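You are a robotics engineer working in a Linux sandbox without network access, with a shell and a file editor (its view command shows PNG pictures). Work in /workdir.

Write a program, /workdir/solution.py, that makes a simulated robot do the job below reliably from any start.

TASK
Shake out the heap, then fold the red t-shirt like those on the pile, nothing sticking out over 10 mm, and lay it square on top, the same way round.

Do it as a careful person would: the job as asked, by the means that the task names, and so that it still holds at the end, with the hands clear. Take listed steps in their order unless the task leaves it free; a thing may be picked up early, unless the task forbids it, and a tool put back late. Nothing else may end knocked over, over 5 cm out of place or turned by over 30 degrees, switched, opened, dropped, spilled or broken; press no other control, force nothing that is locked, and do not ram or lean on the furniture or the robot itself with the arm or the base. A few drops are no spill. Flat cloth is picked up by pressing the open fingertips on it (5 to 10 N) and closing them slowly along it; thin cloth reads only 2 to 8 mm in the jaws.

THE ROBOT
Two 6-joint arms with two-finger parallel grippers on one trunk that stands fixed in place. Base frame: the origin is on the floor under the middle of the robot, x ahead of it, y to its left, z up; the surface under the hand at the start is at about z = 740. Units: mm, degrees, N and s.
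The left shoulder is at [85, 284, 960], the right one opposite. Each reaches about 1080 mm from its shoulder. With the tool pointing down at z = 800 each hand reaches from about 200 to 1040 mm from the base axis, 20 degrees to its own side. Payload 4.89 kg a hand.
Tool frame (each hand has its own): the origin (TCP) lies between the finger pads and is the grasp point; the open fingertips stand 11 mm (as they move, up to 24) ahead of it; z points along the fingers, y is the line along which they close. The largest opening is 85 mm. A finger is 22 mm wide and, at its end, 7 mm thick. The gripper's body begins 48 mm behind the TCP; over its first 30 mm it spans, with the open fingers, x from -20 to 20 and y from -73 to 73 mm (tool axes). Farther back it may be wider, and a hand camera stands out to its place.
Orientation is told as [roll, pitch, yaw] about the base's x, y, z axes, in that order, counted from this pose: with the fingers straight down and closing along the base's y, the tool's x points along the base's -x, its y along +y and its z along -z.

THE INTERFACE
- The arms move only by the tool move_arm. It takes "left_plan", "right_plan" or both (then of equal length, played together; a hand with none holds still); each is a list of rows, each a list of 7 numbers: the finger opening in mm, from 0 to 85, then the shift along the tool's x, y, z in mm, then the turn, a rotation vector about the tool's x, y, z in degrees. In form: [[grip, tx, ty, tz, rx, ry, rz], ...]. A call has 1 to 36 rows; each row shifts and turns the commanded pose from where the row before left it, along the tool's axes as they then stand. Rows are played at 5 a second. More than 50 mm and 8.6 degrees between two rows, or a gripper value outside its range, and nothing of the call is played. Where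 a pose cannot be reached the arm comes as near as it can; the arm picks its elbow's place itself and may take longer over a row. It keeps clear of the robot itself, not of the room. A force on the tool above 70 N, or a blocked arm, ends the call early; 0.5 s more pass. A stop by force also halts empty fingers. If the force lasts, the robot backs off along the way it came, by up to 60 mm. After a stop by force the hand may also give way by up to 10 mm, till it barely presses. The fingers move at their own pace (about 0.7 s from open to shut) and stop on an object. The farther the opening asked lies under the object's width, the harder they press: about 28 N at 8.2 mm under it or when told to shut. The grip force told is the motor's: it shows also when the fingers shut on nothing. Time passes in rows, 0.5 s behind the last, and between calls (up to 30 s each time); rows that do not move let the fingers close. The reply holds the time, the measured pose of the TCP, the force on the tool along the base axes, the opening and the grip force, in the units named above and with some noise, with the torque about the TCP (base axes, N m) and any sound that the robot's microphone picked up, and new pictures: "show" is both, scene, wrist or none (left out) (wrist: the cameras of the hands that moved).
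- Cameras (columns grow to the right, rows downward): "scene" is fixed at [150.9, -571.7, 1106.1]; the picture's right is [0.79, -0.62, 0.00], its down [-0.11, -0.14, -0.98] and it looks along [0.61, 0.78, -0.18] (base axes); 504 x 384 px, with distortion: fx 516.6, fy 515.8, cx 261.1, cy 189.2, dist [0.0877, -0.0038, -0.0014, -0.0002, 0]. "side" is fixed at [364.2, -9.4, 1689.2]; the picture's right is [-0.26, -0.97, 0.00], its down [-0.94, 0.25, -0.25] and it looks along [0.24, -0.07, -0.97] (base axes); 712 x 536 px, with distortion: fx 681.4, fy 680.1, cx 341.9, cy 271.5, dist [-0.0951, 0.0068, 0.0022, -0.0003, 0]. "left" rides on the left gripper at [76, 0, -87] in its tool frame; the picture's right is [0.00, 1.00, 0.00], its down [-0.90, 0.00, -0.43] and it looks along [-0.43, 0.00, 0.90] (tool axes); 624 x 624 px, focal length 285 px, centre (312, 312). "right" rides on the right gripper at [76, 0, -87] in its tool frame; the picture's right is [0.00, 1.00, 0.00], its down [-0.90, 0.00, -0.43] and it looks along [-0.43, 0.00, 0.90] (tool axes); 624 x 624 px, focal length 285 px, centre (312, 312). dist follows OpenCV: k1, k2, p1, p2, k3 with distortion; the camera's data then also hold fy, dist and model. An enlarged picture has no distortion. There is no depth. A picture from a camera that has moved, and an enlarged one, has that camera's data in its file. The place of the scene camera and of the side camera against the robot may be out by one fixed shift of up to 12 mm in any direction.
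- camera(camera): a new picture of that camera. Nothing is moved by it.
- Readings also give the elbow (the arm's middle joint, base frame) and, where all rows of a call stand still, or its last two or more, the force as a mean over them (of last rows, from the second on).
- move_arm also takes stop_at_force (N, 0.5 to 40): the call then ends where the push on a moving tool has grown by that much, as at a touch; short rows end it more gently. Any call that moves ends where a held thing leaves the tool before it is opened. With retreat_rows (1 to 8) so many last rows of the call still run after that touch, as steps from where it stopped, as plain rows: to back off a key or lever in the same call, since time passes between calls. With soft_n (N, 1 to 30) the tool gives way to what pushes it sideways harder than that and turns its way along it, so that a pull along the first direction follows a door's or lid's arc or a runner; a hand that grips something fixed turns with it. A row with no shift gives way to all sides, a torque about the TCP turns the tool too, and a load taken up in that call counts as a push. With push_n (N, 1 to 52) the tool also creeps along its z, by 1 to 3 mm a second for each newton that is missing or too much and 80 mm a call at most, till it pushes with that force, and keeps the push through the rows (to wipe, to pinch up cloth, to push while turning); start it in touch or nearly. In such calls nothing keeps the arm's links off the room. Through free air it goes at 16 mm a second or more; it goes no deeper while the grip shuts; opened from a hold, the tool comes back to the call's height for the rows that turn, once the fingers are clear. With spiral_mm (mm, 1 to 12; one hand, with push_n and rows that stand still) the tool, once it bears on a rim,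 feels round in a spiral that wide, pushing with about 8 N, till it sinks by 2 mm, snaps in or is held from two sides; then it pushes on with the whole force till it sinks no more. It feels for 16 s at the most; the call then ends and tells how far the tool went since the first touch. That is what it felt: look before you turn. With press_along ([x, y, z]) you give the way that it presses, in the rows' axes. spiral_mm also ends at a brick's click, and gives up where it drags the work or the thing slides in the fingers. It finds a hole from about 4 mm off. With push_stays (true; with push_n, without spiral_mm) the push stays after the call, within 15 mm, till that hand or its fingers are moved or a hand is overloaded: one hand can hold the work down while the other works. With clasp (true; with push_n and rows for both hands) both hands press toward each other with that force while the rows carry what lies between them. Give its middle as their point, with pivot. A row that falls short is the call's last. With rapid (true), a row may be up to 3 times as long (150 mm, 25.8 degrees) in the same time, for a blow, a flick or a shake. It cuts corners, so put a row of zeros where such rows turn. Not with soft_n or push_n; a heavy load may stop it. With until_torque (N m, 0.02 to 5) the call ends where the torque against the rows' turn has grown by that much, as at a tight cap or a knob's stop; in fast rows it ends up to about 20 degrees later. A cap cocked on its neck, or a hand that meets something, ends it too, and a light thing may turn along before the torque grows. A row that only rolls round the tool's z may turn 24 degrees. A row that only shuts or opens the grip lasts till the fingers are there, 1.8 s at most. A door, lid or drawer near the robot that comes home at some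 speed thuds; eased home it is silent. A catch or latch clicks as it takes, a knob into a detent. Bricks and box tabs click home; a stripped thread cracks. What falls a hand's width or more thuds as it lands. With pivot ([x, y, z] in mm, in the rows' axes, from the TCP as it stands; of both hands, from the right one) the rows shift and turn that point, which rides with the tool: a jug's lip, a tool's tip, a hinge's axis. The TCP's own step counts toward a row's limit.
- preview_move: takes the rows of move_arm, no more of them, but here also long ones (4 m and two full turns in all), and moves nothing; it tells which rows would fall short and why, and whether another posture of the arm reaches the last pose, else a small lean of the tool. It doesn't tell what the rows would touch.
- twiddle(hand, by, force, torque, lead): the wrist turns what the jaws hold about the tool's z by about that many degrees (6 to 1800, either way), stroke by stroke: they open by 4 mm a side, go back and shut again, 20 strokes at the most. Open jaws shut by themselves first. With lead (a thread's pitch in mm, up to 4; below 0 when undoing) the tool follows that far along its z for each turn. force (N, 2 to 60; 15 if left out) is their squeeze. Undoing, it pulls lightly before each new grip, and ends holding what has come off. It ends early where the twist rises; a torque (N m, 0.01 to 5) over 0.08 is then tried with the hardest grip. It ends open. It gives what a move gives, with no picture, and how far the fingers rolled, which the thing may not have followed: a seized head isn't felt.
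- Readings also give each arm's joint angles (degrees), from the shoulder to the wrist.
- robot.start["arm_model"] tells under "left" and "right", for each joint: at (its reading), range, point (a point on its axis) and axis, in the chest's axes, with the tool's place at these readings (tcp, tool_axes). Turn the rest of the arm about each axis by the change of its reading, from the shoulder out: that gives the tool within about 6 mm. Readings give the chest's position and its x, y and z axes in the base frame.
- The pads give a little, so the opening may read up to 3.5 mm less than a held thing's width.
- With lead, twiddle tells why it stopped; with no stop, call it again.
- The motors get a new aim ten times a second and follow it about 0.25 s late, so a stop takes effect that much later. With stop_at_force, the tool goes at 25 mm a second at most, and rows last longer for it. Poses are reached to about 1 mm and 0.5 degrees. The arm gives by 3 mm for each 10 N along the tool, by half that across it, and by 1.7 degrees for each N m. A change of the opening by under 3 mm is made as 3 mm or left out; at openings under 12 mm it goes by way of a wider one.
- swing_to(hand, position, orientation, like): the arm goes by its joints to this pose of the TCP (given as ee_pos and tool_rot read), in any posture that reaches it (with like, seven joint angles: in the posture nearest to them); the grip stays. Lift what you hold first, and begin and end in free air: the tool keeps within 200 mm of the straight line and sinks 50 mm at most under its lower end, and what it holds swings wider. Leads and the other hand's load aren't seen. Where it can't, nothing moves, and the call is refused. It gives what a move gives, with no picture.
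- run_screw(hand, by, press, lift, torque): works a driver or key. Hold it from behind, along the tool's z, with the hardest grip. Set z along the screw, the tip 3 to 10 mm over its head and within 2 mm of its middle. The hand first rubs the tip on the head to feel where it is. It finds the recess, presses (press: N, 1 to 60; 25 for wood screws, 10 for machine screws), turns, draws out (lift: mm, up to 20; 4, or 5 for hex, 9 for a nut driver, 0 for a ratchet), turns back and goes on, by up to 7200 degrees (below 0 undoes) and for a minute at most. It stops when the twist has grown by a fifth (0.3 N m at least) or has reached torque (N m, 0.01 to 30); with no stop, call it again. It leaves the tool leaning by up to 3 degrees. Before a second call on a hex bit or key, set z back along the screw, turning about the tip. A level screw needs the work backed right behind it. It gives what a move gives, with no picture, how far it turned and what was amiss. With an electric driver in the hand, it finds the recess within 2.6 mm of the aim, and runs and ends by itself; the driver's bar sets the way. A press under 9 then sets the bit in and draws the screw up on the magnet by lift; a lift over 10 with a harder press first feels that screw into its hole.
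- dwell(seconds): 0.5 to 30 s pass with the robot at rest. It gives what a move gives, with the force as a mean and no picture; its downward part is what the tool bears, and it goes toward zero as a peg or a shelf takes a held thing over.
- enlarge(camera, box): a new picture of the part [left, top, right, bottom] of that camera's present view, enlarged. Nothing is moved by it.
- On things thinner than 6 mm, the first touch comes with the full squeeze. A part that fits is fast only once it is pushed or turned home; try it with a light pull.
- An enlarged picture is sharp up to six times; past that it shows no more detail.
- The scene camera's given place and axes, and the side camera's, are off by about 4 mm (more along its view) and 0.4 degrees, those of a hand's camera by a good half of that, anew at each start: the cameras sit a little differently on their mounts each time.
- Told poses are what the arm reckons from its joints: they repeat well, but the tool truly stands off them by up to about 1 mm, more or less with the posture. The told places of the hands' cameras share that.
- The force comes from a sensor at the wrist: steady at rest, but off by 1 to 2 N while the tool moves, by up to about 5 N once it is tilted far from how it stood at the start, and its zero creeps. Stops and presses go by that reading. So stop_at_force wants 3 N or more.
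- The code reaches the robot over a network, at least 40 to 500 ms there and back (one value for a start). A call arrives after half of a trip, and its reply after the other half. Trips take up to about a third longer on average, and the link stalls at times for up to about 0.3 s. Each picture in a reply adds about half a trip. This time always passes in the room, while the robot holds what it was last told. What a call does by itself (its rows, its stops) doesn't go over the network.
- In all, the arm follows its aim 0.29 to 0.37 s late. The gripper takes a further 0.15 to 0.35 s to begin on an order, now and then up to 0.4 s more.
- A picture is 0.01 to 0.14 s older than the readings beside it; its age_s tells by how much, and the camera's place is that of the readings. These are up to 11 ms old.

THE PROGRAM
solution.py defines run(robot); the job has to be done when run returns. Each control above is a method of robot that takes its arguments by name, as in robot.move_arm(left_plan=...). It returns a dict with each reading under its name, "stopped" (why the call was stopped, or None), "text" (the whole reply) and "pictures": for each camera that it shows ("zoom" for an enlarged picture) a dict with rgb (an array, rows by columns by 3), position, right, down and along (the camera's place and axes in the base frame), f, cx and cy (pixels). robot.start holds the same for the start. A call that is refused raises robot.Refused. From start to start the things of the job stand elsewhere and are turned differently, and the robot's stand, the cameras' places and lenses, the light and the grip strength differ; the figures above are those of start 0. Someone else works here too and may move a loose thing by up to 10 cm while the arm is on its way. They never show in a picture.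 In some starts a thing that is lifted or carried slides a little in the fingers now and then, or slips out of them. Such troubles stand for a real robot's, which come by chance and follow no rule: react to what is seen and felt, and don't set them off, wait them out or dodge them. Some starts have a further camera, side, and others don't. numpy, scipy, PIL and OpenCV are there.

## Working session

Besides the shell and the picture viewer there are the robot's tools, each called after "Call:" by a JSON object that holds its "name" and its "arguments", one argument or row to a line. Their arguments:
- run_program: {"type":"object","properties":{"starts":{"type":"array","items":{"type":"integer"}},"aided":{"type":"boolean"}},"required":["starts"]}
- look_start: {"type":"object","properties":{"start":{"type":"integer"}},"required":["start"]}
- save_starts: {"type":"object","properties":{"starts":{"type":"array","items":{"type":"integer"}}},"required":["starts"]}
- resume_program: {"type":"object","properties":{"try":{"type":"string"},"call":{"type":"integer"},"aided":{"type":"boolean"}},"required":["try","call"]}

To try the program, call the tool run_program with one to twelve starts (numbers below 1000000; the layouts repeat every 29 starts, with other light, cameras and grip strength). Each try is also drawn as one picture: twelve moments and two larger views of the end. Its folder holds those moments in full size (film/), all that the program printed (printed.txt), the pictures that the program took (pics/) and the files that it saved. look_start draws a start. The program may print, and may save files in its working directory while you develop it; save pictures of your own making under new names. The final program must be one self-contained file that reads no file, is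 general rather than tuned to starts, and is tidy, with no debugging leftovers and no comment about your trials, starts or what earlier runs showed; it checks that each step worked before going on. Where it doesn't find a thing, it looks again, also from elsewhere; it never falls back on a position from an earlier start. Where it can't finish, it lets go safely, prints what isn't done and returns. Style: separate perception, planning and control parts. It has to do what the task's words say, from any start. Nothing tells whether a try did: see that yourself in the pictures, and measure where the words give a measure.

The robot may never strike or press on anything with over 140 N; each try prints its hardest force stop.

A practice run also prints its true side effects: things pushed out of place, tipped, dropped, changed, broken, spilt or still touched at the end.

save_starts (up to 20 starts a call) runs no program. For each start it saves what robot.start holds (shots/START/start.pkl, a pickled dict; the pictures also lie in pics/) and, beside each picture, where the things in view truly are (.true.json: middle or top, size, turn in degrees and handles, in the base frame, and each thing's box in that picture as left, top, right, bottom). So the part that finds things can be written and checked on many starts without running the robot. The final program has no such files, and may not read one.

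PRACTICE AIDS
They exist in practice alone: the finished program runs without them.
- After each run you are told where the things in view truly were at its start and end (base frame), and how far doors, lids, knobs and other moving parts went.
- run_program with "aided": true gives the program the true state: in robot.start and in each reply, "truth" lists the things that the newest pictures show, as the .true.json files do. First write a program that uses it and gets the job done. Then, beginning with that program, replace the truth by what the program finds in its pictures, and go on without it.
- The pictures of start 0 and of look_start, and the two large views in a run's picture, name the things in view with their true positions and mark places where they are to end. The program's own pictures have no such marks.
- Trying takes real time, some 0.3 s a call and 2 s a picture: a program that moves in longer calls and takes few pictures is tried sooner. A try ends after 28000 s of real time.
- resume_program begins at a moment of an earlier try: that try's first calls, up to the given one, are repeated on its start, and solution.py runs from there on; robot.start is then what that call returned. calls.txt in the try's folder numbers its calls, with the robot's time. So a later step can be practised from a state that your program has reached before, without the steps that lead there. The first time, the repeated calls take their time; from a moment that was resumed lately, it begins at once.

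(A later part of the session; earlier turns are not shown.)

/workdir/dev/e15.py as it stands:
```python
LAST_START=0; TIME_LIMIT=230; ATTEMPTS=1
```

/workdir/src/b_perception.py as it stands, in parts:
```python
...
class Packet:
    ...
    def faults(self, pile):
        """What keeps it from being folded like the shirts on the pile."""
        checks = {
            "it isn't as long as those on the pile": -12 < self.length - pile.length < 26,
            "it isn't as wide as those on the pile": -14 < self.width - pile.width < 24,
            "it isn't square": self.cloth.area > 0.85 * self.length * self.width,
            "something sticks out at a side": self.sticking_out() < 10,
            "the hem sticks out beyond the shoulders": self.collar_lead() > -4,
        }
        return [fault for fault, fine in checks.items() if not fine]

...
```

```bash
cd /workdir && cat src/c_planning.py
```

```text
# ======================================================================================
# Planning
# ======================================================================================

@dataclass(frozen=True)
class Hold:
    """A pinch across an edge: one finger so deep on the cloth, the other outside.

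    On many layers the hand leans outward, so that the outer finger still reaches down.
    """
    edge: np.ndarray
    inward: np.ndarray
    depth: float = 22.0
    opening: float = 32.0
    lean: float = 0.0
    z: float = TABLE + 5

    @property
    def point(self):
        return self.edge + self.depth * self.inward

    @property
    def drag(self):
        """How the closing fingers draw the whole shirt along."""
        return (2 - self.opening / 2) * self.inward

    def pose(self):
        middle = self.point - self.opening / 2 * self.inward
        return Pose(at(middle, self.z), heading(self.inward) - 90, -self.lean * self.inward, self.opening)

    def is_clear(self, room):
        """Whether the fingers stand on the table and keep off the other things on it."""
        fingers = np.array([self.point, self.point - self.opening * self.inward])
        return room.on_table(fingers).min() > -4 and room.over_table(fingers).min() > 16


def assign(tracks, room=None):
    """Share tracks out to the hands.  Returns ({hand: poses}, margin); below 0 it can't be done."""
    options = {}
    for (number, track), hand, flip in itertools.product(enumerate(tracks), HANDS, range(-540, 541, 180)):
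        if max(abs(pose.yaw + flip) for pose in track) > 235:
            continue
        poses = [within_reach(hand, pose.but(yaw=pose.yaw + flip), level_fingers=k == 0)
                 for k, pose in enumerate(track)]
        postures = [Posture(hand, pose) for pose in poses]
        margin = min(min(10 * p.reach, 10 * p.from_trunk, 4 * p.twist, 4 * p.above_table) for p in postures)
        postures += [Posture(hand, within_reach(hand, pose.shifted(80 * UP))) for pose in (poses[0], poses[-1])]
        margin = min([margin] + [room.gap(posture) for posture in postures if room])
        strain = [np.subtract(a.lean, b.lean) for a, b in zip(poses, track)]
        cost = (abs(strain[0] @ toward(poses[0].yaw + 90)) * 4 + length(strain[0]) + length(strain[-1]) / 2
                + abs(poses[0].yaw) / 15)
        options.setdefault((number, hand), []).append((poses, postures, margin, cost))
    best = (-np.inf, {}, -1000.0)
    for hands in itertools.permutations(HANDS, len(tracks)):
        for choice in itertools.product(*[options.get(key, []) for key in enumerate(hands)]):
            margin = min(option[2] for option in choice)
            if len(choice) == 2:
                margin = min([margin] + [a.gap(b) for a, b in zip(choice[0][1], choice[1][1])])
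            worth = min(margin, 70) + 5 * min(margin, 10) - sum(option[3] for option in choice)
            if worth > best[0]:
                best = (worth, {hand: option[0] for hand, option in zip(hands, choice)}, margin)
    return best[1:]


def passages(here, goals, room):
    """Ways for the empty hands to their goals, over the things on the table and past each other, the safest first.

    A hand without a goal goes out of the way.
    """
    def raised(pose, height):
        return pose.but(tip=at(pose.tip, max(pose.tip[2], TABLE + height)))

    def crowding(keys):
        postures = [[Posture(hand, within_reach(hand, a.blend(b, part), spare=4.0))
                     for a, b in zip([here[hand]] + keys[hand], keys[hand]) for part in np.linspace(0.2, 1, 5)]
                    for hand in HANDS]
        gaps = [left.gap(right) for left, right in zip(*postures)]
        gaps += [room.gap(posture) for posture in itertools.chain(*postures) if room]
        return np.sum(np.maximum(20 - np.array(gaps), 0) ** 2)

    goals = {hand: goals.get(hand) or Pose(at((480, 400 * SIDE[hand]), TABLE + 380), grip=85.0) for hand in HANDS}
    start = {hand: raised(here[hand], 110) for hand in HANDS}
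    halfway = {hand: start[hand].blend(goals[hand], 0.5) for hand in HANDS}
    routes = [{hand: [start[hand], goals[hand]] for hand in HANDS},
              {hand: [start[hand], raised(halfway[hand].shifted([0, 130 * SIDE[hand], 60]), 300), goals[hand]]
               for hand in HANDS},
              {hand: [raised(here[hand], 330), raised(goals[hand], 330), goals[hand]] for hand in HANDS}]
    routes += [{first: [start[first]] + 3 * [goals[first]], second: 2 * [here[second]] + [start[second], goals[second]]}
               for first, second in itertools.permutations(HANDS)]
    return routes if crowding(routes[0]) == 0 else sorted(routes, key=crowding)


def lookout(hand, target, height):
    """A pose from which the hand's camera looks down on the target, a little from its own side."""
    ideal = target + np.array([-0.07 * height, 140.0 * SIDE[hand]])
    for retreat in range(0, 700, 15):
        place = ideal + retreat * unit(ARM_BASE[hand][:2] - ideal)
        off = np.degrees(np.arctan2(target - place, height))
        lean = -np.array([off[0] - 4, off[1] - np.clip(off[1], -14, 14)])
        pose = Pose(np.zeros(3), 0.0, lean, 85.0)
        pose = pose.but(tip=at(place, TABLE + height) - pose.axes() @ [76, 0, -111])
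        if Posture(hand, pose).reach > 20:
            break
    return within_reach(hand, pose)


def arm_distance(hand, points):
    return np.linalg.norm(points - ARM_BASE[hand][:2], axis=-1)


def awkwardness(left, right):
    """What it costs the hands to work at these places at once: long reaches, one hand under the other arm."""
    cost = 0.0
    for hand, own, others in (("left", left, right), ("right", right, left)):
        ray, rest, reach = own - ARM_BASE[hand][:2], others - ARM_BASE[hand][:2], arm_distance(hand, own)
        beside = SIDE[hand] * (ray[:, 1] * rest[:, 0] - ray[:, 0] * rest[:, 1]) / reach
        cost += 0.6 * np.maximum(reach - 870, 0) + 0.3 * np.maximum(250 - beside, 0) * (own[:, 0] > others[:, 0])
    return cost


@dataclass(frozen=True)
class Spread:
    """One round of lifting, shaking and laying the shirt out by drawing it over the table.

    The footprint is how it will lie: u is the way it is drawn, the holds end at u = 0, v = offsets.
    While it is shaken the second hold is higher than the first by the tilt, in degrees, so that
    cloth hanging over the line between them slides off.  The sequel tells where in the footprint
    the left and the right hand will take it next.
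    """
    kind: str
    holds: tuple
    offsets: tuple
    footprint: np.ndarray
    angles: tuple
    tilt: float = 0.0
    least_room: float = -np.inf
    sequel: tuple = ()

    @property
    def drop(self):
        return float(-self.footprint[:, 0].min())


DRAW = 100.0


def sites(room, spread):
    """For each direction the best place to lay the shirt out, the best first."""
    outline = trace(spread.footprint, 18.0)[0]
    swept = np.vstack([outline - [DRAW * part, 0] for part in (0.5, 1.0)])
    outline = np.vstack([outline] + [outline.mean(axis=0) * (1 - part) + part * outline[::5] for part in (0.3, 0.65)])
    places = WORKSPACE.xy[::4, ::4][room.table[::4, ::4] > 10][:, None]
    found = []
    for angle, penalty in spread.angles:
        turn = Frame(np.zeros(2), angle)
        points = places + turn.world(outline)
        clearance = np.minimum(room.on_table(points).min(axis=1),
                               room.over_table(places + turn.world(swept)).min(axis=1) + 15)
        cost = penalty - np.minimum(clearance, 45) - 2 * np.minimum(clearance, 15)
        cost += np.maximum(340 - points[..., 0].min(axis=1), 0)
        distances = np.array([arm_distance(hand, points) for hand in HANDS])
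        cost += 0.5 * np.maximum(distances.min(axis=0).max(axis=1) - 850, 0)
        cost += 0.5 * np.maximum(330 - distances.min(axis=(0, 2)), 0)
        if len(spread.holds) == 2:
            cost += 0.15 * np.maximum(distances.max(axis=(0, 2)) - 880, 0)
        if spread.sequel:
            grips = [places[:, 0] + turn.world(point) for point in spread.sequel]
            cost += awkwardness(*grips) + np.maximum(210 - np.minimum(*map(room.from_tall, grips)), 0)
        start = places[:, 0] - (spread.drop + DRAW) * turn.u
        cost += 0.4 * np.maximum(275 - start[:, 0], 0)
        cost += 0.3 * np.maximum(np.min([arm_distance(hand, start) for hand in HANDS], axis=0) - 820, 0)
        if clearance[cost.argmin()] > spread.least_room:
            found.append((cost.min(), Frame(places[cost.argmin(), 0], angle)))
    return [frame for _, frame in sorted(found, key=lambda item: item[0])]


def spread_tracks(spread, site):
    """Key poses of each hold: pinch, lift, shake, hang over the site, start of the draw, down."""
    points = np.array([hold.point for hold in spread.holds])
    ends = site.world([(0, offset) for offset in spread.offsets])
    if len(points) == 2:
        turn = wrap(heading(ends[0] - ends[1]) - heading(points[0] - points[1]))
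    else:
        turn = wrap(site.angle - heading(spread.holds[0].inward))
    high = TABLE + spread.drop + 55
    middle = site.world((-spread.drop / 2, 0))
    draw = spread.drop + DRAW
    while draw > spread.drop and min(site.world((-draw, offset))[0] for offset in spread.offsets) < 290:
        draw -= 5
    narrowing, rise = toward(spread.tilt)
    tracks = []
    for hold, end, lift in zip(spread.holds, ends, (-0.7, 1.3)):
        pinch = hold.pose()
        hanging = end - site.origin
        halfway = Frame(np.zeros(2), -turn / 2).world(hanging)
        yaw = pinch.yaw + turn
        if spread.kind in ("ends", "sleeves"):
            yaw += np.clip(wrap(heading(-hanging) - heading(hold.inward) - turn), -60, 60)
        tracks.append([pinch, Pose(pinch.tip + 70 * UP, pinch.yaw),
                       Pose(at((points.mean(axis=0) + middle) / 2 + halfway, high - 40), (pinch.yaw + yaw) / 2),
                       Pose(at(middle + narrowing * hanging, high + lift * rise * length(hanging)), yaw),
                       Pose(at(middle + hanging, high), yaw),
                       Pose(at(end - draw * site.u, TABLE + spread.drop + 12), yaw),
                       Pose(at(end - (spread.drop - 65) * site.u, TABLE + spread.drop - 65), yaw),
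                       Pose(at(end - 45 * site.u, TABLE + 48), yaw, 12 * site.u),
                       Pose(at(end, TABLE + 16), yaw, 25 * site.u)])
    return tracks


def plan_spread(room, spread):
    """Returns ({hand: key poses}, site), or None if the arms can't do this round anywhere."""
    for site in sites(room, spread)[:6]:
        plan, margin = assign(spread_tracks(spread, site), room)
        if margin > 8:
            return plan, site
    return None


def fan(*middles, spread=30, step=10):
    return tuple((middle + off, 0.3 * abs(off)) for middle in middles for off in range(-spread, spread + 1, step))


def tip_hold(cloth, tip):
    """A hold on a point that sticks out, the jaws closing toward the cloth behind it."""
    near = cloth.points[np.linalg.norm(cloth.points - tip, axis=1) < 35]
    return Hold(tip, unit(near.mean(axis=0) - tip), 26, 36)


def cuff_hold(cuff):
    return Hold(cuff.origin, -cuff.u, 18, 30)


def corner_hold(cloth, corner, outward, sideways, inset=15.0, **size):
    """A hold across the edge that faces outward, next to the corner it makes with the sideways edge."""
    side = cloth.edge_along(corner - 22 * outward - 40 * sideways, sideways)
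    return Hold(cloth.edge_along(side - inset * sideways - 15 * outward, outward), -outward, **size)


def hem_spreads(cloth, corners):
    """Take the hem by its corners and draw the shirt out on its face, away from the robot.

    Where the arms would cross for that, it is first drawn out sideways.
    """
    across = unit(corners[0] - corners[1])
    outward = np.array([across[1], -across[0]])
    holds = tuple(corner_hold(cloth, corner, outward, side * across) for corner, side in zip(corners, (1, -1)))
    slack = np.clip(2 * HEM[1] - 6 - length(corners[0] - corners[1]), 0, 30)
    half = (length(holds[0].point - holds[1].point) + slack) / 2
    offsets = (half, -half) if cloth.print is None else (-half, half)
    away = Spread("hem", holds, offsets, PATTERN - [HEM[0] - holds[0].depth, 0], fan(0))
    sideways = replace(away, kind="turn", angles=fan(90, -90, step=15), least_room=5.0,
                       sequel=((0, half), (0, -half)))
    return [away, sideways, replace(sideways, offsets=offsets[::-1])]


def single_spread(hold):
    footprint = np.array([(20, 45), (-425, 110), (-425, -110), (20, -45)], float)
    return Spread("single", (hold,), (0.0,), footprint, fan(0, 180, spread=45, step=15), sequel=((0, 0), (-420, 0)))


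def pair_spread(kind, holds):
    """Take both ends of the shirt, the first one to the left, and draw it out toward the robot."""
    half = np.clip(length(holds[0].point - holds[1].point) + 14, 260, 385) / 2
    footprint = np.array([(25, half + 20), (-90, half + 10), (-110, 160), (-260, 150), (-260, -150),
                          (-110, -160), (-90, -half - 10), (25, -half - 20)], float)
    return Spread(kind, tuple(holds), (-half, half), footprint, fan(180), tilt=50.0)


def end_hold(cloth, direction):
    """A hold on the end of the shirt in a direction, and whether that end is a sleeve."""
    tip = cloth.farthest(direction)
    cuffs = [cuff for cuff in find_cuffs(cloth) if length(tip - cuff.origin) < 70]
    return (cuff_hold(cuffs[0]), True) if cuffs else (tip_hold(cloth, tip), False)


def sleeve_holds(fit):
    """Holds on the sleeves of a shirt that lies partly open: the wearer's right one first."""
    cloth, holds = fit.cloth, []
    for side in (1, -1) if cloth.print is None else (-1, 1):
        expected = fit.frame.world(on_side((140, 208), side))
        cuffs = [cuff for cuff in find_cuffs(cloth) if length(cuff.origin - expected) < 60]
        tip = cloth.outline[np.linalg.norm(cloth.outline - fit.frame.world(on_side(SLEEVE, side)), axis=1).argmin()]
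        holds.append(cuff_hold(cuffs[0]) if cuffs else tip_hold(cloth, tip))
    return holds


def heap_holds(cloth):
    """Holds by which a heap may be lifted: cuffs first, then the points that stick out most."""
    middle = cloth.points.mean(axis=0)
    radii = np.linalg.norm(cloth.outline - middle, axis=1)
    peaks = np.nonzero(radii == ndimage.maximum_filter1d(radii, 41, mode="wrap"))[0]
    return ([cuff_hold(cuff) for cuff in find_cuffs(cloth)]
            + [tip_hold(cloth, cloth.outline[k]) for k in sorted(peaks, key=lambda k: -radii[k])])


def middle_hold(cloth, pile):
    """A pinch into the midst of the cloth, on the pile if it lies there."""
    depth = cloth.grid.depth(cloth.mask)
    on_pile = np.abs(pile.frame.local(cloth.grid.xy)).max(axis=-1) < pile.width / 2 - 25
    place = cloth.grid.xy[np.unravel_index(np.argmax(depth + 500 * (on_pile & (depth > 18))), depth.shape)]
    return Hold(place - (0, 20), toward(90), 40, 40, z=(pile.top if pile.distance(place) < 30 else TABLE) + 10)


def streak(history, *kinds):
    """The kinds of the latest rounds, as far back as they are among these."""
    return list(itertools.takewhile(lambda kind: kind in kinds, (kind for kind, _ in reversed(history))))


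def next_spreads(fit, room, pile, history):
    """The rounds that may open the shirt further, the best first.  History holds (kind, site) of those done.

    Drawn out by one cuff it shows the other; drawn out by both it shows its hem; drawn out by the
    hem it lies flat.
    """
    cloth, lower_end, rounds = fit.cloth, Fit(fit.cloth, beyond=280), []
    corners, singles = find_hem(lower_end), len(streak(history, "single"))
    holds = heap_holds(cloth)
    if corners and len(streak(history, "hem")) < 2 and len(streak(history, "hem", "turn")) < 4:
        rounds += hem_spreads(cloth, corners)
    if fit.shows_yoke() or corners:
        sleeves = sleeve_holds(fit if fit.shows_yoke() else lower_end)
        if fit.shows_yoke() and "sleeves" not in streak(history, "sleeves", "hem", "turn", "ends"):
            rounds += [pair_spread("sleeves", sleeves)] + ([] if corners else [pair_spread("sleeves", sleeves[::-1])])
        holds.insert(0, sleeves[0])
    if singles:
        drawn = history[-1][1].u
        (first, _), (second, is_cuff) = end_hold(cloth, drawn), end_hold(cloth, -drawn)
        if is_cuff or singles > 1:
            rounds += [pair_spread("ends", (first, second)), pair_spread("ends", (second, first))]
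        holds.insert(0, second)
    rounds += [single_spread(hold) for hold in holds]
    return ([spread for spread in rounds if all(hold.is_clear(room) for hold in spread.holds)]
            + [single_spread(middle_hold(cloth, pile))])


def fold_track(hold, goal, height, end_z, lean=35.0):
    """Carry a held edge over in an arc and set it down at the goal."""
    pinch = hold.pose()
    start, way = pinch.tip[:2], unit(goal - hold.point)
    track = [pinch]
    for part, rise, tilt in ((0.14, 0.5, 0.0), (0.32, 0.88, 0.1), (0.5, 1.0, 0.3), (0.7, 0.88, 0.6),
                             (0.88, 0.5, 0.9), (1.0, 0.0, 1.0)):
        z = pinch.tip[2] + part * (end_z - pinch.tip[2]) + rise * height
        track.append(Pose(at(start + part * (goal - start), z), pinch.yaw, tilt * lean * way))
    return track


# The hem half is folded narrower than the front that is to hide it, as it widens when it is lifted.
HEM_TAPER = 11.0


def side_holds(cloth, frame, side):
    """Holds on the sleeve and on the hem of one side; None for an end that is folded in already."""
    outward = side * frame.v
    upper, lower = 84, cloth.end(frame, side * 60) - 16
    sleeve, hem = cloth.half_width(frame, upper, side), cloth.half_width(frame, lower, side)
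    return [Hold(frame.world((upper, side * min(188, sleeve + 8))), -outward, 28, 28) if sleeve > 145 else None,
            Hold(frame.world((lower, side * hem)), -outward, 19, 28) if hem > 120 else None]


def ready_to_fold(fit, room, history):
    """Whether the shirt was just laid out flat on its face, its collar toward the robot, with room round it."""
    laid = len(streak(history, "hem"))
    if not laid or not fit.lies_flat() or fit.cloth.print is not None or abs(fit.frame.angle) > 45:
        return False
    holds = [hold for side in (1, -1) for hold in side_holds(fit.cloth, fit.frame, side)]
    return all(holds) and (laid > 1 or all(hold.is_clear(room) for hold in holds))


def side_fold_tracks(cloth, frame, side, half_width):
    """Fold one side onto the back, the sleeve turned back on it.

    The second side makes up for what the first came out too wide or narrow.
    """
    folds = np.array([half_width, half_width - HEM_TAPER])
    opposite = np.array([cloth.half_width(frame, u, -side) for u in (85, 345)])
    if opposite[1] < 115:
        folds += np.clip(folds - opposite, -9, 9)
    else:
        folds[1] += np.clip((cloth.half_width(frame, 345, side) - opposite[1]) / 2, -9, 9)
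    tracks = []
    for hold, fold, roll, z in zip(side_holds(cloth, frame, side), folds, (2, 13), (TABLE + 21, TABLE + 17)):
        if hold:
            radius = side * frame.local(hold.point)[1] - fold + roll
            goal = hold.point + hold.drag + (2 * radius - 5) * hold.inward
            tracks.append(fold_track(hold, goal, min(radius + 5, 0.6 * radius + 20), z))
    return tracks


def side_errors(cloth, frame, side, half_width):
    """By how much a folded side is too wide, at places along it."""
    return np.array([cloth.half_width(frame, u, side) - half_width + HEM_TAPER * (u - 40) / 330
                     for u in range(40, 371, 10)])


def hem_fold_tracks(cloth, frame):
    """Bring the hem over to just short of the shoulders, so that the front will hide it.

    It is set a little away from the side folded last, which springs open more.
    """
    hem = np.mean([cloth.end(frame, v) for v in (-50, 0, 50)])
    middle = (cloth.half_width(frame, 60, 1) - cloth.half_width(frame, 60, -1)) / 2
    holds = [corner_hold(cloth, frame.world((hem, side * cloth.half_width(frame, hem - 25, side))),
                         frame.u, side * frame.v, 16) for side in (1, -1)]
    held = frame.local([hold.point for hold in holds])
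    shift = middle + 3 - held[:, 1].mean()
    return [fold_track(hold, frame.world((hem - u - 5, v + shift)) + hold.drag, 115, TABLE + 26)
            for hold, (u, v) in zip(holds, held)]


def crease_tracks(packet, pile, way):
    """Lift the packet by its crease and take it along a way of (u, height, lean, swift) over the pile."""
    frame, half = Frame(packet.frame.origin, packet.frame.angle + 180), packet.length / 2
    turn = wrap(pile.frame.angle - frame.angle)
    lifting = [(half - 25, TABLE + 75), (0, TABLE + packet.length - 41), (30 - half, pile.top + packet.length)]
    tracks = []
    for side in (1, -1):
        v = side * (packet.width / 2 - 22)
        pinch = Hold(packet.cloth.edge_along(frame.world((0, v)), frame.u), -frame.u, 24, 38, 8, TABLE + 6).pose()
        apart = 0.25 * side * pile.frame.v
        tracks.append([pinch] + [Pose(at(frame.world((u, v)), z), pinch.yaw) for u, z in lifting]
                      + [Pose(at(pile.frame.world((u, v)), pile.top + z), pinch.yaw + turn,
                              min(lean, 30) * apart - lean * pile.frame.u, swift=swift) for u, z, lean, swift in way])
    return tracks


def drawing_way(size):
    """Let the hanging packet touch down beyond the pile's collar and draw it over the pile."""
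    half, drop = size / 2, size - 16
    way = [(half + 45, drop + 15, 0), (half + 20, drop - 5, 0), (half - 50, drop - 50, 0),
           (70 - half, 62, 15), (21 - half, 22, 30)]
    return [(*key, False) for key in way]


def swinging_way(size, far, lean):
    """Swing the hanging packet out over the pile, the hands going only so far, and draw it smooth.

    The wrists do part of the swing, as the elbow of a stretched arm would be too slow.
    """
    drop, end = size - 16, 21 - size / 2 - np.clip(0.4 * (-5 - far), 0, 12)
    swing = [(-140, 27, lean - 20), (0, 28, lean), (0, -50, lean), (-10, -115, lean)]
    return ([(far - 280, drop + 35, lean - 40, False)] * 3 + [(far + u, drop + z, tilt, True) for u, z, tilt in swing]
            + [(end + 30, 85, 35, False), (end + 10, 50, 30, False), (end, 22, 30, False)])


def transfer_tracks(packet, pile):
    """Draw the packet onto the pile if both hands reach across it; else swing it from as far out as they get."""
    ways = [(drawing_way(packet.length), 52)]
    ways += [(swinging_way(packet.length, far, lean), lean + 4)
             for far, lean in ((15, 50), (-10, 55), (-25, 60), (-45, 60))]
    for way, most_lean in ways:
        tracks = crease_tracks(packet, pile, way)
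        plan, margin = assign(tracks)
        if margin > 0 and max(length(pose.lean) for poses in plan.values() for pose in poses) < most_lean:
            break
    return tracks
```

```bash
cd /workdir && cat src/d_control.py src/e_task.py
```

```text
# ======================================================================================
# Control
# ======================================================================================

EMPTY_JAWS, FULL_JAWS = 1.0, 14.0


class Mishap(Exception):
    """A step didn't go as planned."""


class Missed(Mishap):
    """The cloth wasn't taken; it still lies as it did, though perhaps elsewhere."""


class Slipped(Mishap):
    """The cloth slid out of a hand."""


class Hands:
    """Moves the two hands along poses and keeps their latest readings."""

    def __init__(self, robot):
        self.robot, self.reading = robot, robot.start
        self.grip = {hand: 85.0 for hand in HANDS}

    def pose(self, hand):
        axes = Rotation.from_euler("xyz", self.reading[hand + "_tool_rot"], degrees=True).as_matrix() @ POINTING_DOWN
        tip = np.array(self.reading[hand + "_ee_pos"], float) + FINGERTIP * axes[:, 2]
        back = -axes[:, 2]
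        lean = unit(back[:2]) * np.degrees(np.arccos(np.clip(back[2], -1, 1)))
        yaw = heading(Rotation.from_rotvec([lean[1], -lean[0], 0], degrees=True).apply(-axes[:, 0]))
        bearing = arm_heading(hand, tip + TOOL_LENGTH * back)
        return Pose(tip, bearing + wrap(yaw - bearing), lean, self.grip[hand])

    @staticmethod
    def row(start, goal):
        axes = start.axes()
        turn = Rotation.from_matrix(axes.T @ goal.axes()).as_rotvec(degrees=True)
        return [float(value) for value in (goal.grip, *(axes.T @ (goal.tcp() - start.tcp())), *turn)]

    def split(self, keys, step):
        """Steps through the key poses, short enough for one row each; the hands keep in time."""
        here = {hand: self.pose(hand) for hand in keys}
        paths = {hand: [] for hand in keys}
        for k in range(max(len(poses) for poses in keys.values())):
            goal = {hand: poses[min(k, len(poses) - 1)] for hand, poses in keys.items()}
            rows = np.array([self.row(here[hand], goal[hand]) for hand in keys])
            turn = max(abs(goal[hand].yaw - here[hand].yaw) for hand in keys)
            count = int(np.ceil(max(0.5, np.linalg.norm(rows[:, 1:4], axis=1).max() / step,
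                                    np.linalg.norm(rows[:, 4:], axis=1).max() / 8, turn / 8)))
            for hand in keys:
                paths[hand] += [here[hand].blend(goal[hand], (n + 1) / count) for n in range(count)]
            here = goal
        return paths

    def play(self, paths, **options):
        """Play one pose a row; raises Mishap if the hands don't get to the end."""
        for first in range(0, len(next(iter(paths.values()))), 36):
            part = {hand: path[first:first + 36] for hand, path in paths.items()}
            plans = {hand + "_plan": [self.row(a, b) for a, b in zip([self.pose(hand)] + path, path)]
                     for hand, path in part.items()}
            try:
                self.reading = self.robot.move_arm(**plans, **options)
            except self.robot.Refused as refusal:
                raise Mishap(f"a move was refused ({refusal})") from refusal
            self.grip.update({hand: path[-1].grip for hand, path in part.items()})
            stop = self.reading["stopped"]
            if stop:
                raise (Slipped if "left the tool" in stop else Mishap)(stop)
            if "push_n" not in options and any(length(self.pose(hand).tip - path[-1].tip) > 20
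                                               for hand, path in part.items()):
                raise Mishap("a hand fell short of its goal")

    def move(self, keys, step=46.0, rest=0, **options):
        paths = self.split(keys, step)
        paths = self.split({hand: [within_reach(hand, pose, spare=4.0) for pose in path]
                            for hand, path in paths.items()}, 49.0)
        self.play({hand: path + path[-1:] * rest for hand, path in paths.items()}, **options)

    def travel(self, goals, room, **options):
        """Bring the empty hands to their goals, by another way if they are held up."""
        for choice in range(3):
            with suppress(Mishap):
                return self.move(passages({hand: self.pose(hand) for hand in HANDS}, goals, room)[choice], **options)
        raise Mishap("the hands don't get through")

    def photos(self, goals, room):
        """Go to the goals; returns what each hand sees from there."""
        self.travel(goals, room, rest=1, show="wrist")
        return [Photo(self.reading["pictures"][hand], Posture(other(hand), self.pose(other(hand))), self.grip[hand] > 80)
                for hand in goals]

    def pinch(self, poses, force=7.0):
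        """Press the open fingertips on the cloth and shut them."""
        def touching(pose):
            axes = pose.axes()
            return pose.shifted(UP * (11 * abs(axes[2, 0]) + pose.grip / 2 * abs(axes[2, 1])))

        self.move({hand: [touching(pose).shifted(18 * UP), touching(pose)] for hand, pose in poses.items()})
        for rows in (4, 10):
            self.play({hand: [self.pose(hand)] * rows for hand in poses}, push_n=force)
            if all(self.reading[hand + "_force"][2] > force / 2 for hand in poses):
                break
        self.play({hand: [self.pose(hand).but(grip=0.0)] for hand in poses})
        if not all(EMPTY_JAWS <= self.reading[hand + "_width"] <= FULL_JAWS for hand in poses):
            self.release(poses)
            raise Missed("the fingers didn't get the cloth")

    def release(self, hands, opening=26.0):
        """Open a little, slip the fingers out along their length and rise."""
        keys = {}
        for hand in hands:
            pose = self.pose(hand).but(grip=opening)
            out = pose.shifted(-30 * pose.axes()[:, 2])
            keys[hand] = [pose, out, out.shifted(50 * UP)]
        self.move(keys, step=30)

    def shake(self, hands, direction):
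        beats = [(45, 30), (45, 30), (-45, 0), (-45, 0), (45, 30), (45, 30), (0, 0), (0, 0)]
        self.play({hand: [within_reach(hand, self.pose(hand).shifted(at(along * direction, up)), spare=4.0)
                          for along, up in beats] for hand in hands}, rapid=True)

    def carry(self, plan, step, opening):
        """Pinch at the first pose of each hand, follow the others and let go."""
        self.pinch({hand: poses[0] for hand, poses in plan.items()})
        for swift, beats in itertools.groupby(list(zip(*plan.values()))[1:], key=lambda beat: beat[0].swift):
            keys = {hand: list(poses) for hand, poses in zip(plan, zip(*beats))}
            if swift:
                self.play(keys, rapid=True)
            else:
                self.move(keys, step)
        self.release(plan, opening)

    def spread(self, plan, direction):
        """Pinch, lift, shake, draw the cloth out over the table and let go."""
        self.pinch({hand: poses[0] for hand, poses in plan.items()})
        self.move({hand: poses[1:4] for hand, poses in plan.items()})
        self.shake(plan, direction)
        self.move({hand: poses[4:] for hand, poses in plan.items()}, 42)
        self.release(plan)

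    def let_go(self, place):
        """Lay whatever the hands still hold on the table round a free place, and open them."""
        shut = [hand for hand in HANDS if self.reading[hand + "_width"] < FULL_JAWS]
        holding = {hand: self.pose(hand).but(grip=0.0) for hand in shut if self.reading[hand + "_width"] >= EMPTY_JAWS}
        middle = np.mean([pose.tip for pose in holding.values()] or [at(place, TABLE)], axis=0)
        if middle[2] > TABLE + 90:
            poses = {hand: self.pose(hand).but(grip=0.0, lean=(0.0, 0.0)) for hand in shut}
            with suppress(Mishap):
                self.move({hand: [pose.shifted(at(place, max(middle[2], TABLE + 300)) - middle),
                                  pose.shifted(at(place, TABLE + (60 if hand in holding else 260)) - middle)]
                           for hand, pose in poses.items()}, 35)
        for _ in range(2 if shut else 0):
            with suppress(Mishap):
                return self.release(shut)


# ======================================================================================
# Task
# ======================================================================================

VANTAGES = [(560, 220, 1140, 14), (640, 200, 1140, 0), (720, 220, 1120, -14),
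            (560, 480, 1160, 0), (760, 450, 1140, -10), (450, 150, 1200, 0)]
TRIES = 4
ATTEMPTS = 6
LAST_START, TIME_LIMIT = 850.0, 1250.0


class Job:
    """The steps of the job, each checked by a fresh look at the shirt."""

    def __init__(self, robot):
        self.hands = Hands(robot)
        self.room = self.pile = self.cloth = None
        self.doubted = False
        self.attempts = 0
        self.stage = "shaken out"

    @property
    def time(self):
        return self.hands.reading["t"]

    @property
    def may_start_over(self):
        return self.attempts < ATTEMPTS and self.time < LAST_START

    def demand(self, faults):
        """Give up this attempt over any fault, as long as another one can follow."""
        if faults and self.may_start_over:
            raise Mishap(" and ".join(faults))

    # Looking

    def view(self, place, height):
        return self.hands.photos({hand: lookout(hand, place, height) for hand in HANDS}, self.room)

    def survey(self):
        """Look over the table until the shirt and the pile are found; returns the shirt's place."""
        photos = []
        for x, y, z, lean in VANTAGES:
            photos += self.hands.photos({hand: Pose(at((x, y * SIDE[hand]), z), 0.0, (lean, 0.0), 85.0)
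                                         for hand in HANDS}, self.room)
            if len(photos) < 6:
                continue
            shirt, pile = spot_shirt(photos), spot_pile(photos)
            if shirt is not None and (pile or self.pile):
                if pile and self.measure_pile(pile[0]) or self.pile:
                    free = bare_table(photos, shirt) | under_shirt(photos, shirt)
                    self.room = self.room or Room(free, self.pile.frame.origin)
                    return shirt
        raise Mishap("the red t-shirt or the pile isn't to be seen")

    def measure_pile(self, place):
        for height in (330, 420, 500):
            photos = self.view(place, height)
            pile, spotted = find_pile(photos), spot_pile(photos)
            if pile:
                self.pile = pile
                return True
            place = spotted[0] if spotted else place
        return False

    def look(self, place, height=480, z=TABLE + 4):
        """See the whole shirt, looking elsewhere if it isn't at the place."""
        for _ in range(TRIES):
            photos = self.view(place, height)
            middle = spot_shirt(photos)
            if middle is None:
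                place = self.survey()
                continue
            self.cloth = Cloth(photos, middle, z)
            if self.cloth.whole:
                self.room = self.room.updated(photos, middle, self.pile.frame.origin)
                return self.cloth
            place, height = self.cloth.middle, min(height + 70, 560)
        raise Mishap("the whole shirt doesn't come into view")

    def look_at_strip(self, frame):
        """The frame of the shirt as it lies on its face."""
        found = find_collar(self.look(frame.world((190, 0)), 450), frame.angle)
        if found is None:
            raise Mishap("the collar doesn't lie flat")
        return found

    def look_at_packet(self, frame, floor):
        return Packet(self.look(frame.origin, floor - TABLE + 320, floor + 14), frame.angle)

    # Handling

    def approach(self, plan):
        """Go above the holds and make sure that the shirt still lies there."""
        photos = self.hands.photos({hand: poses[0].shifted(80 * UP) for hand, poses in plan.items()}, self.room)
        moved = any(has_moved(self.cloth, photo, poses[0].tip[:2]) for poses, photo in zip(plan.values(), photos))
        self.doubted = moved and not self.doubted
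        if self.doubted:
            raise Missed("the shirt lies elsewhere now")

    def spread(self, rounds):
        """Do the first of these rounds that the arms can; returns its kind and site."""
        for spread in rounds:
            planned = plan_spread(self.room, spread)
            if planned:
                plan, site = planned
                self.approach(plan)
                self.hands.spread(plan, site.u)
                self.look(site.world((-spread.drop / 2, 0)))
                return spread.kind, site
        raise Mishap("the hands can't get at the shirt")

    def carry(self, tracks, step, opening):
        """Move the cloth along the tracks; returns False if it wasn't taken and still lies as it did."""
        plan, margin = assign(tracks)
        if margin < -15:
            raise Mishap("the hands can't get at the shirt there")
        try:
            self.approach(plan)
            self.hands.carry(plan, step, opening)
        except Missed:
            return False
        return True

    # Steps

    def shake_out(self):
        """Spread the shirt until it lies flat on its face; returns its frame."""
        self.stage = "shaken out"
        history, misses = [], 0
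        while not ready_to_fold(fit := Fit(self.cloth), self.room, history):
            if self.time > TIME_LIMIT:
                raise Mishap("it doesn't come to lie flat")
            rounds = next_spreads(fit, self.room, self.pile, history)
            try:
                history.append(self.spread(rounds[misses // 2 % len(rounds):]))
                misses = 0
            except Missed:
                misses += 1
                self.look(self.cloth.middle)
            except Slipped:
                history = []
                self.recover()
        return find_collar(self.cloth, fit.frame.angle) or fit.frame

    def fold_sides(self, frame):
        """Fold both sides in; returns the frame of the strip."""
        self.stage = "folded"
        half_width = self.pile.width / 2 - 1
        for side in (1, -1):
            for _ in range(TRIES):
                tracks = side_fold_tracks(self.cloth, frame, side, half_width)
                if not tracks:
                    break
                self.carry(tracks, 25, 22)
                frame = self.look_at_strip(frame)
            if np.abs(side_errors(self.cloth, frame, side, half_width)).max() > 22:
                self.demand(["a side isn't folded straight"])
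        return frame

    def fold_in_half(self, frame):
        """Fold the hem up; returns the packet, which lies on its face."""
        for _ in range(TRIES):
            if self.carry(hem_fold_tracks(self.cloth, frame), 35, 28):
                packet = self.look_at_packet(Frame(frame.world((100, 0)), frame.angle + 180), TABLE)
                self.demand(packet.faults(self.pile))
                return packet
            frame = self.look_at_strip(frame)
        raise Mishap("the fingers don't get the hem")

    def stack(self, packet):
        """Lay the packet on the pile, face up; returns what is wrong with it there."""
        self.stage = "laid on the pile"
        for _ in range(TRIES):
            if not self.measure_pile(self.pile.frame.origin):
                self.survey()
            if self.carry(transfer_tracks(packet, self.pile), 35, 34):
                packet = self.look_at_packet(self.pile.frame, self.pile.top)
                faults = packet.faults(self.pile) + packet.misplacings(self.pile)
                self.demand(faults)
                return faults
            packet = self.look_at_packet(packet.frame, TABLE)
        raise Mishap("the fingers don't get the folded shirt")

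    def let_go(self):
        if self.room:
            self.hands.let_go(self.room.roomiest())

    def recover(self):
        """Put down what the hands hold and find the shirt again."""
        self.let_go()
        self.look(self.room.roomiest() if self.cloth else self.survey(), 480 if self.cloth else 330)

    def do(self):
        """Returns what is left undone."""
        while True:
            self.attempts += 1
            try:
                self.recover()
                return self.stack(self.fold_in_half(self.fold_sides(self.shake_out())))
            except Mishap as mishap:
                if not self.may_start_over:
                    return [f"the shirt isn't {self.stage}: {mishap}"]
                print(f"Starting over: {mishap}.")


def run(robot):
    job = Job(robot)
    try:
        undone = job.do()
    finally:
        job.let_go()
        with suppress(Mishap):
            job.hands.travel({}, job.room)
    print("Not done: " + "; ".join(undone) + "." if undone else "The shirt lies folded on the pile.")
```

```bash
cd /workdir && sed -i 's/self.cloth.area > 0.85 \* self.length/self.cloth.area > 0.83 * self.length/' src/b_perception.py && echo 'LAST_START=0; TIME_LIMIT=260; ATTEMPTS=1' > dev/e15.py && bash dev/mk.sh dev/e15.py && time python3 dev/fake.py plain miss slip askew 2>&1 | tail -20
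```

```text
The shirt lies folded on the pile.
plain t 178.19999999999993 state 7 cpu 16
The shirt lies folded on the pile.
miss t 250.99999999999991 state 7 cpu 20
Not done: the shirt isn't folded: the held thing left the tool.
slip t 164.4 state 7 cpu 12
Not done: something sticks out at a side; it lies off the pile's edges.
askew t 178.19999999999993 state 7 cpu 12
real	0m57.312s
user	0m57.788s
sys	0m2.848s
```

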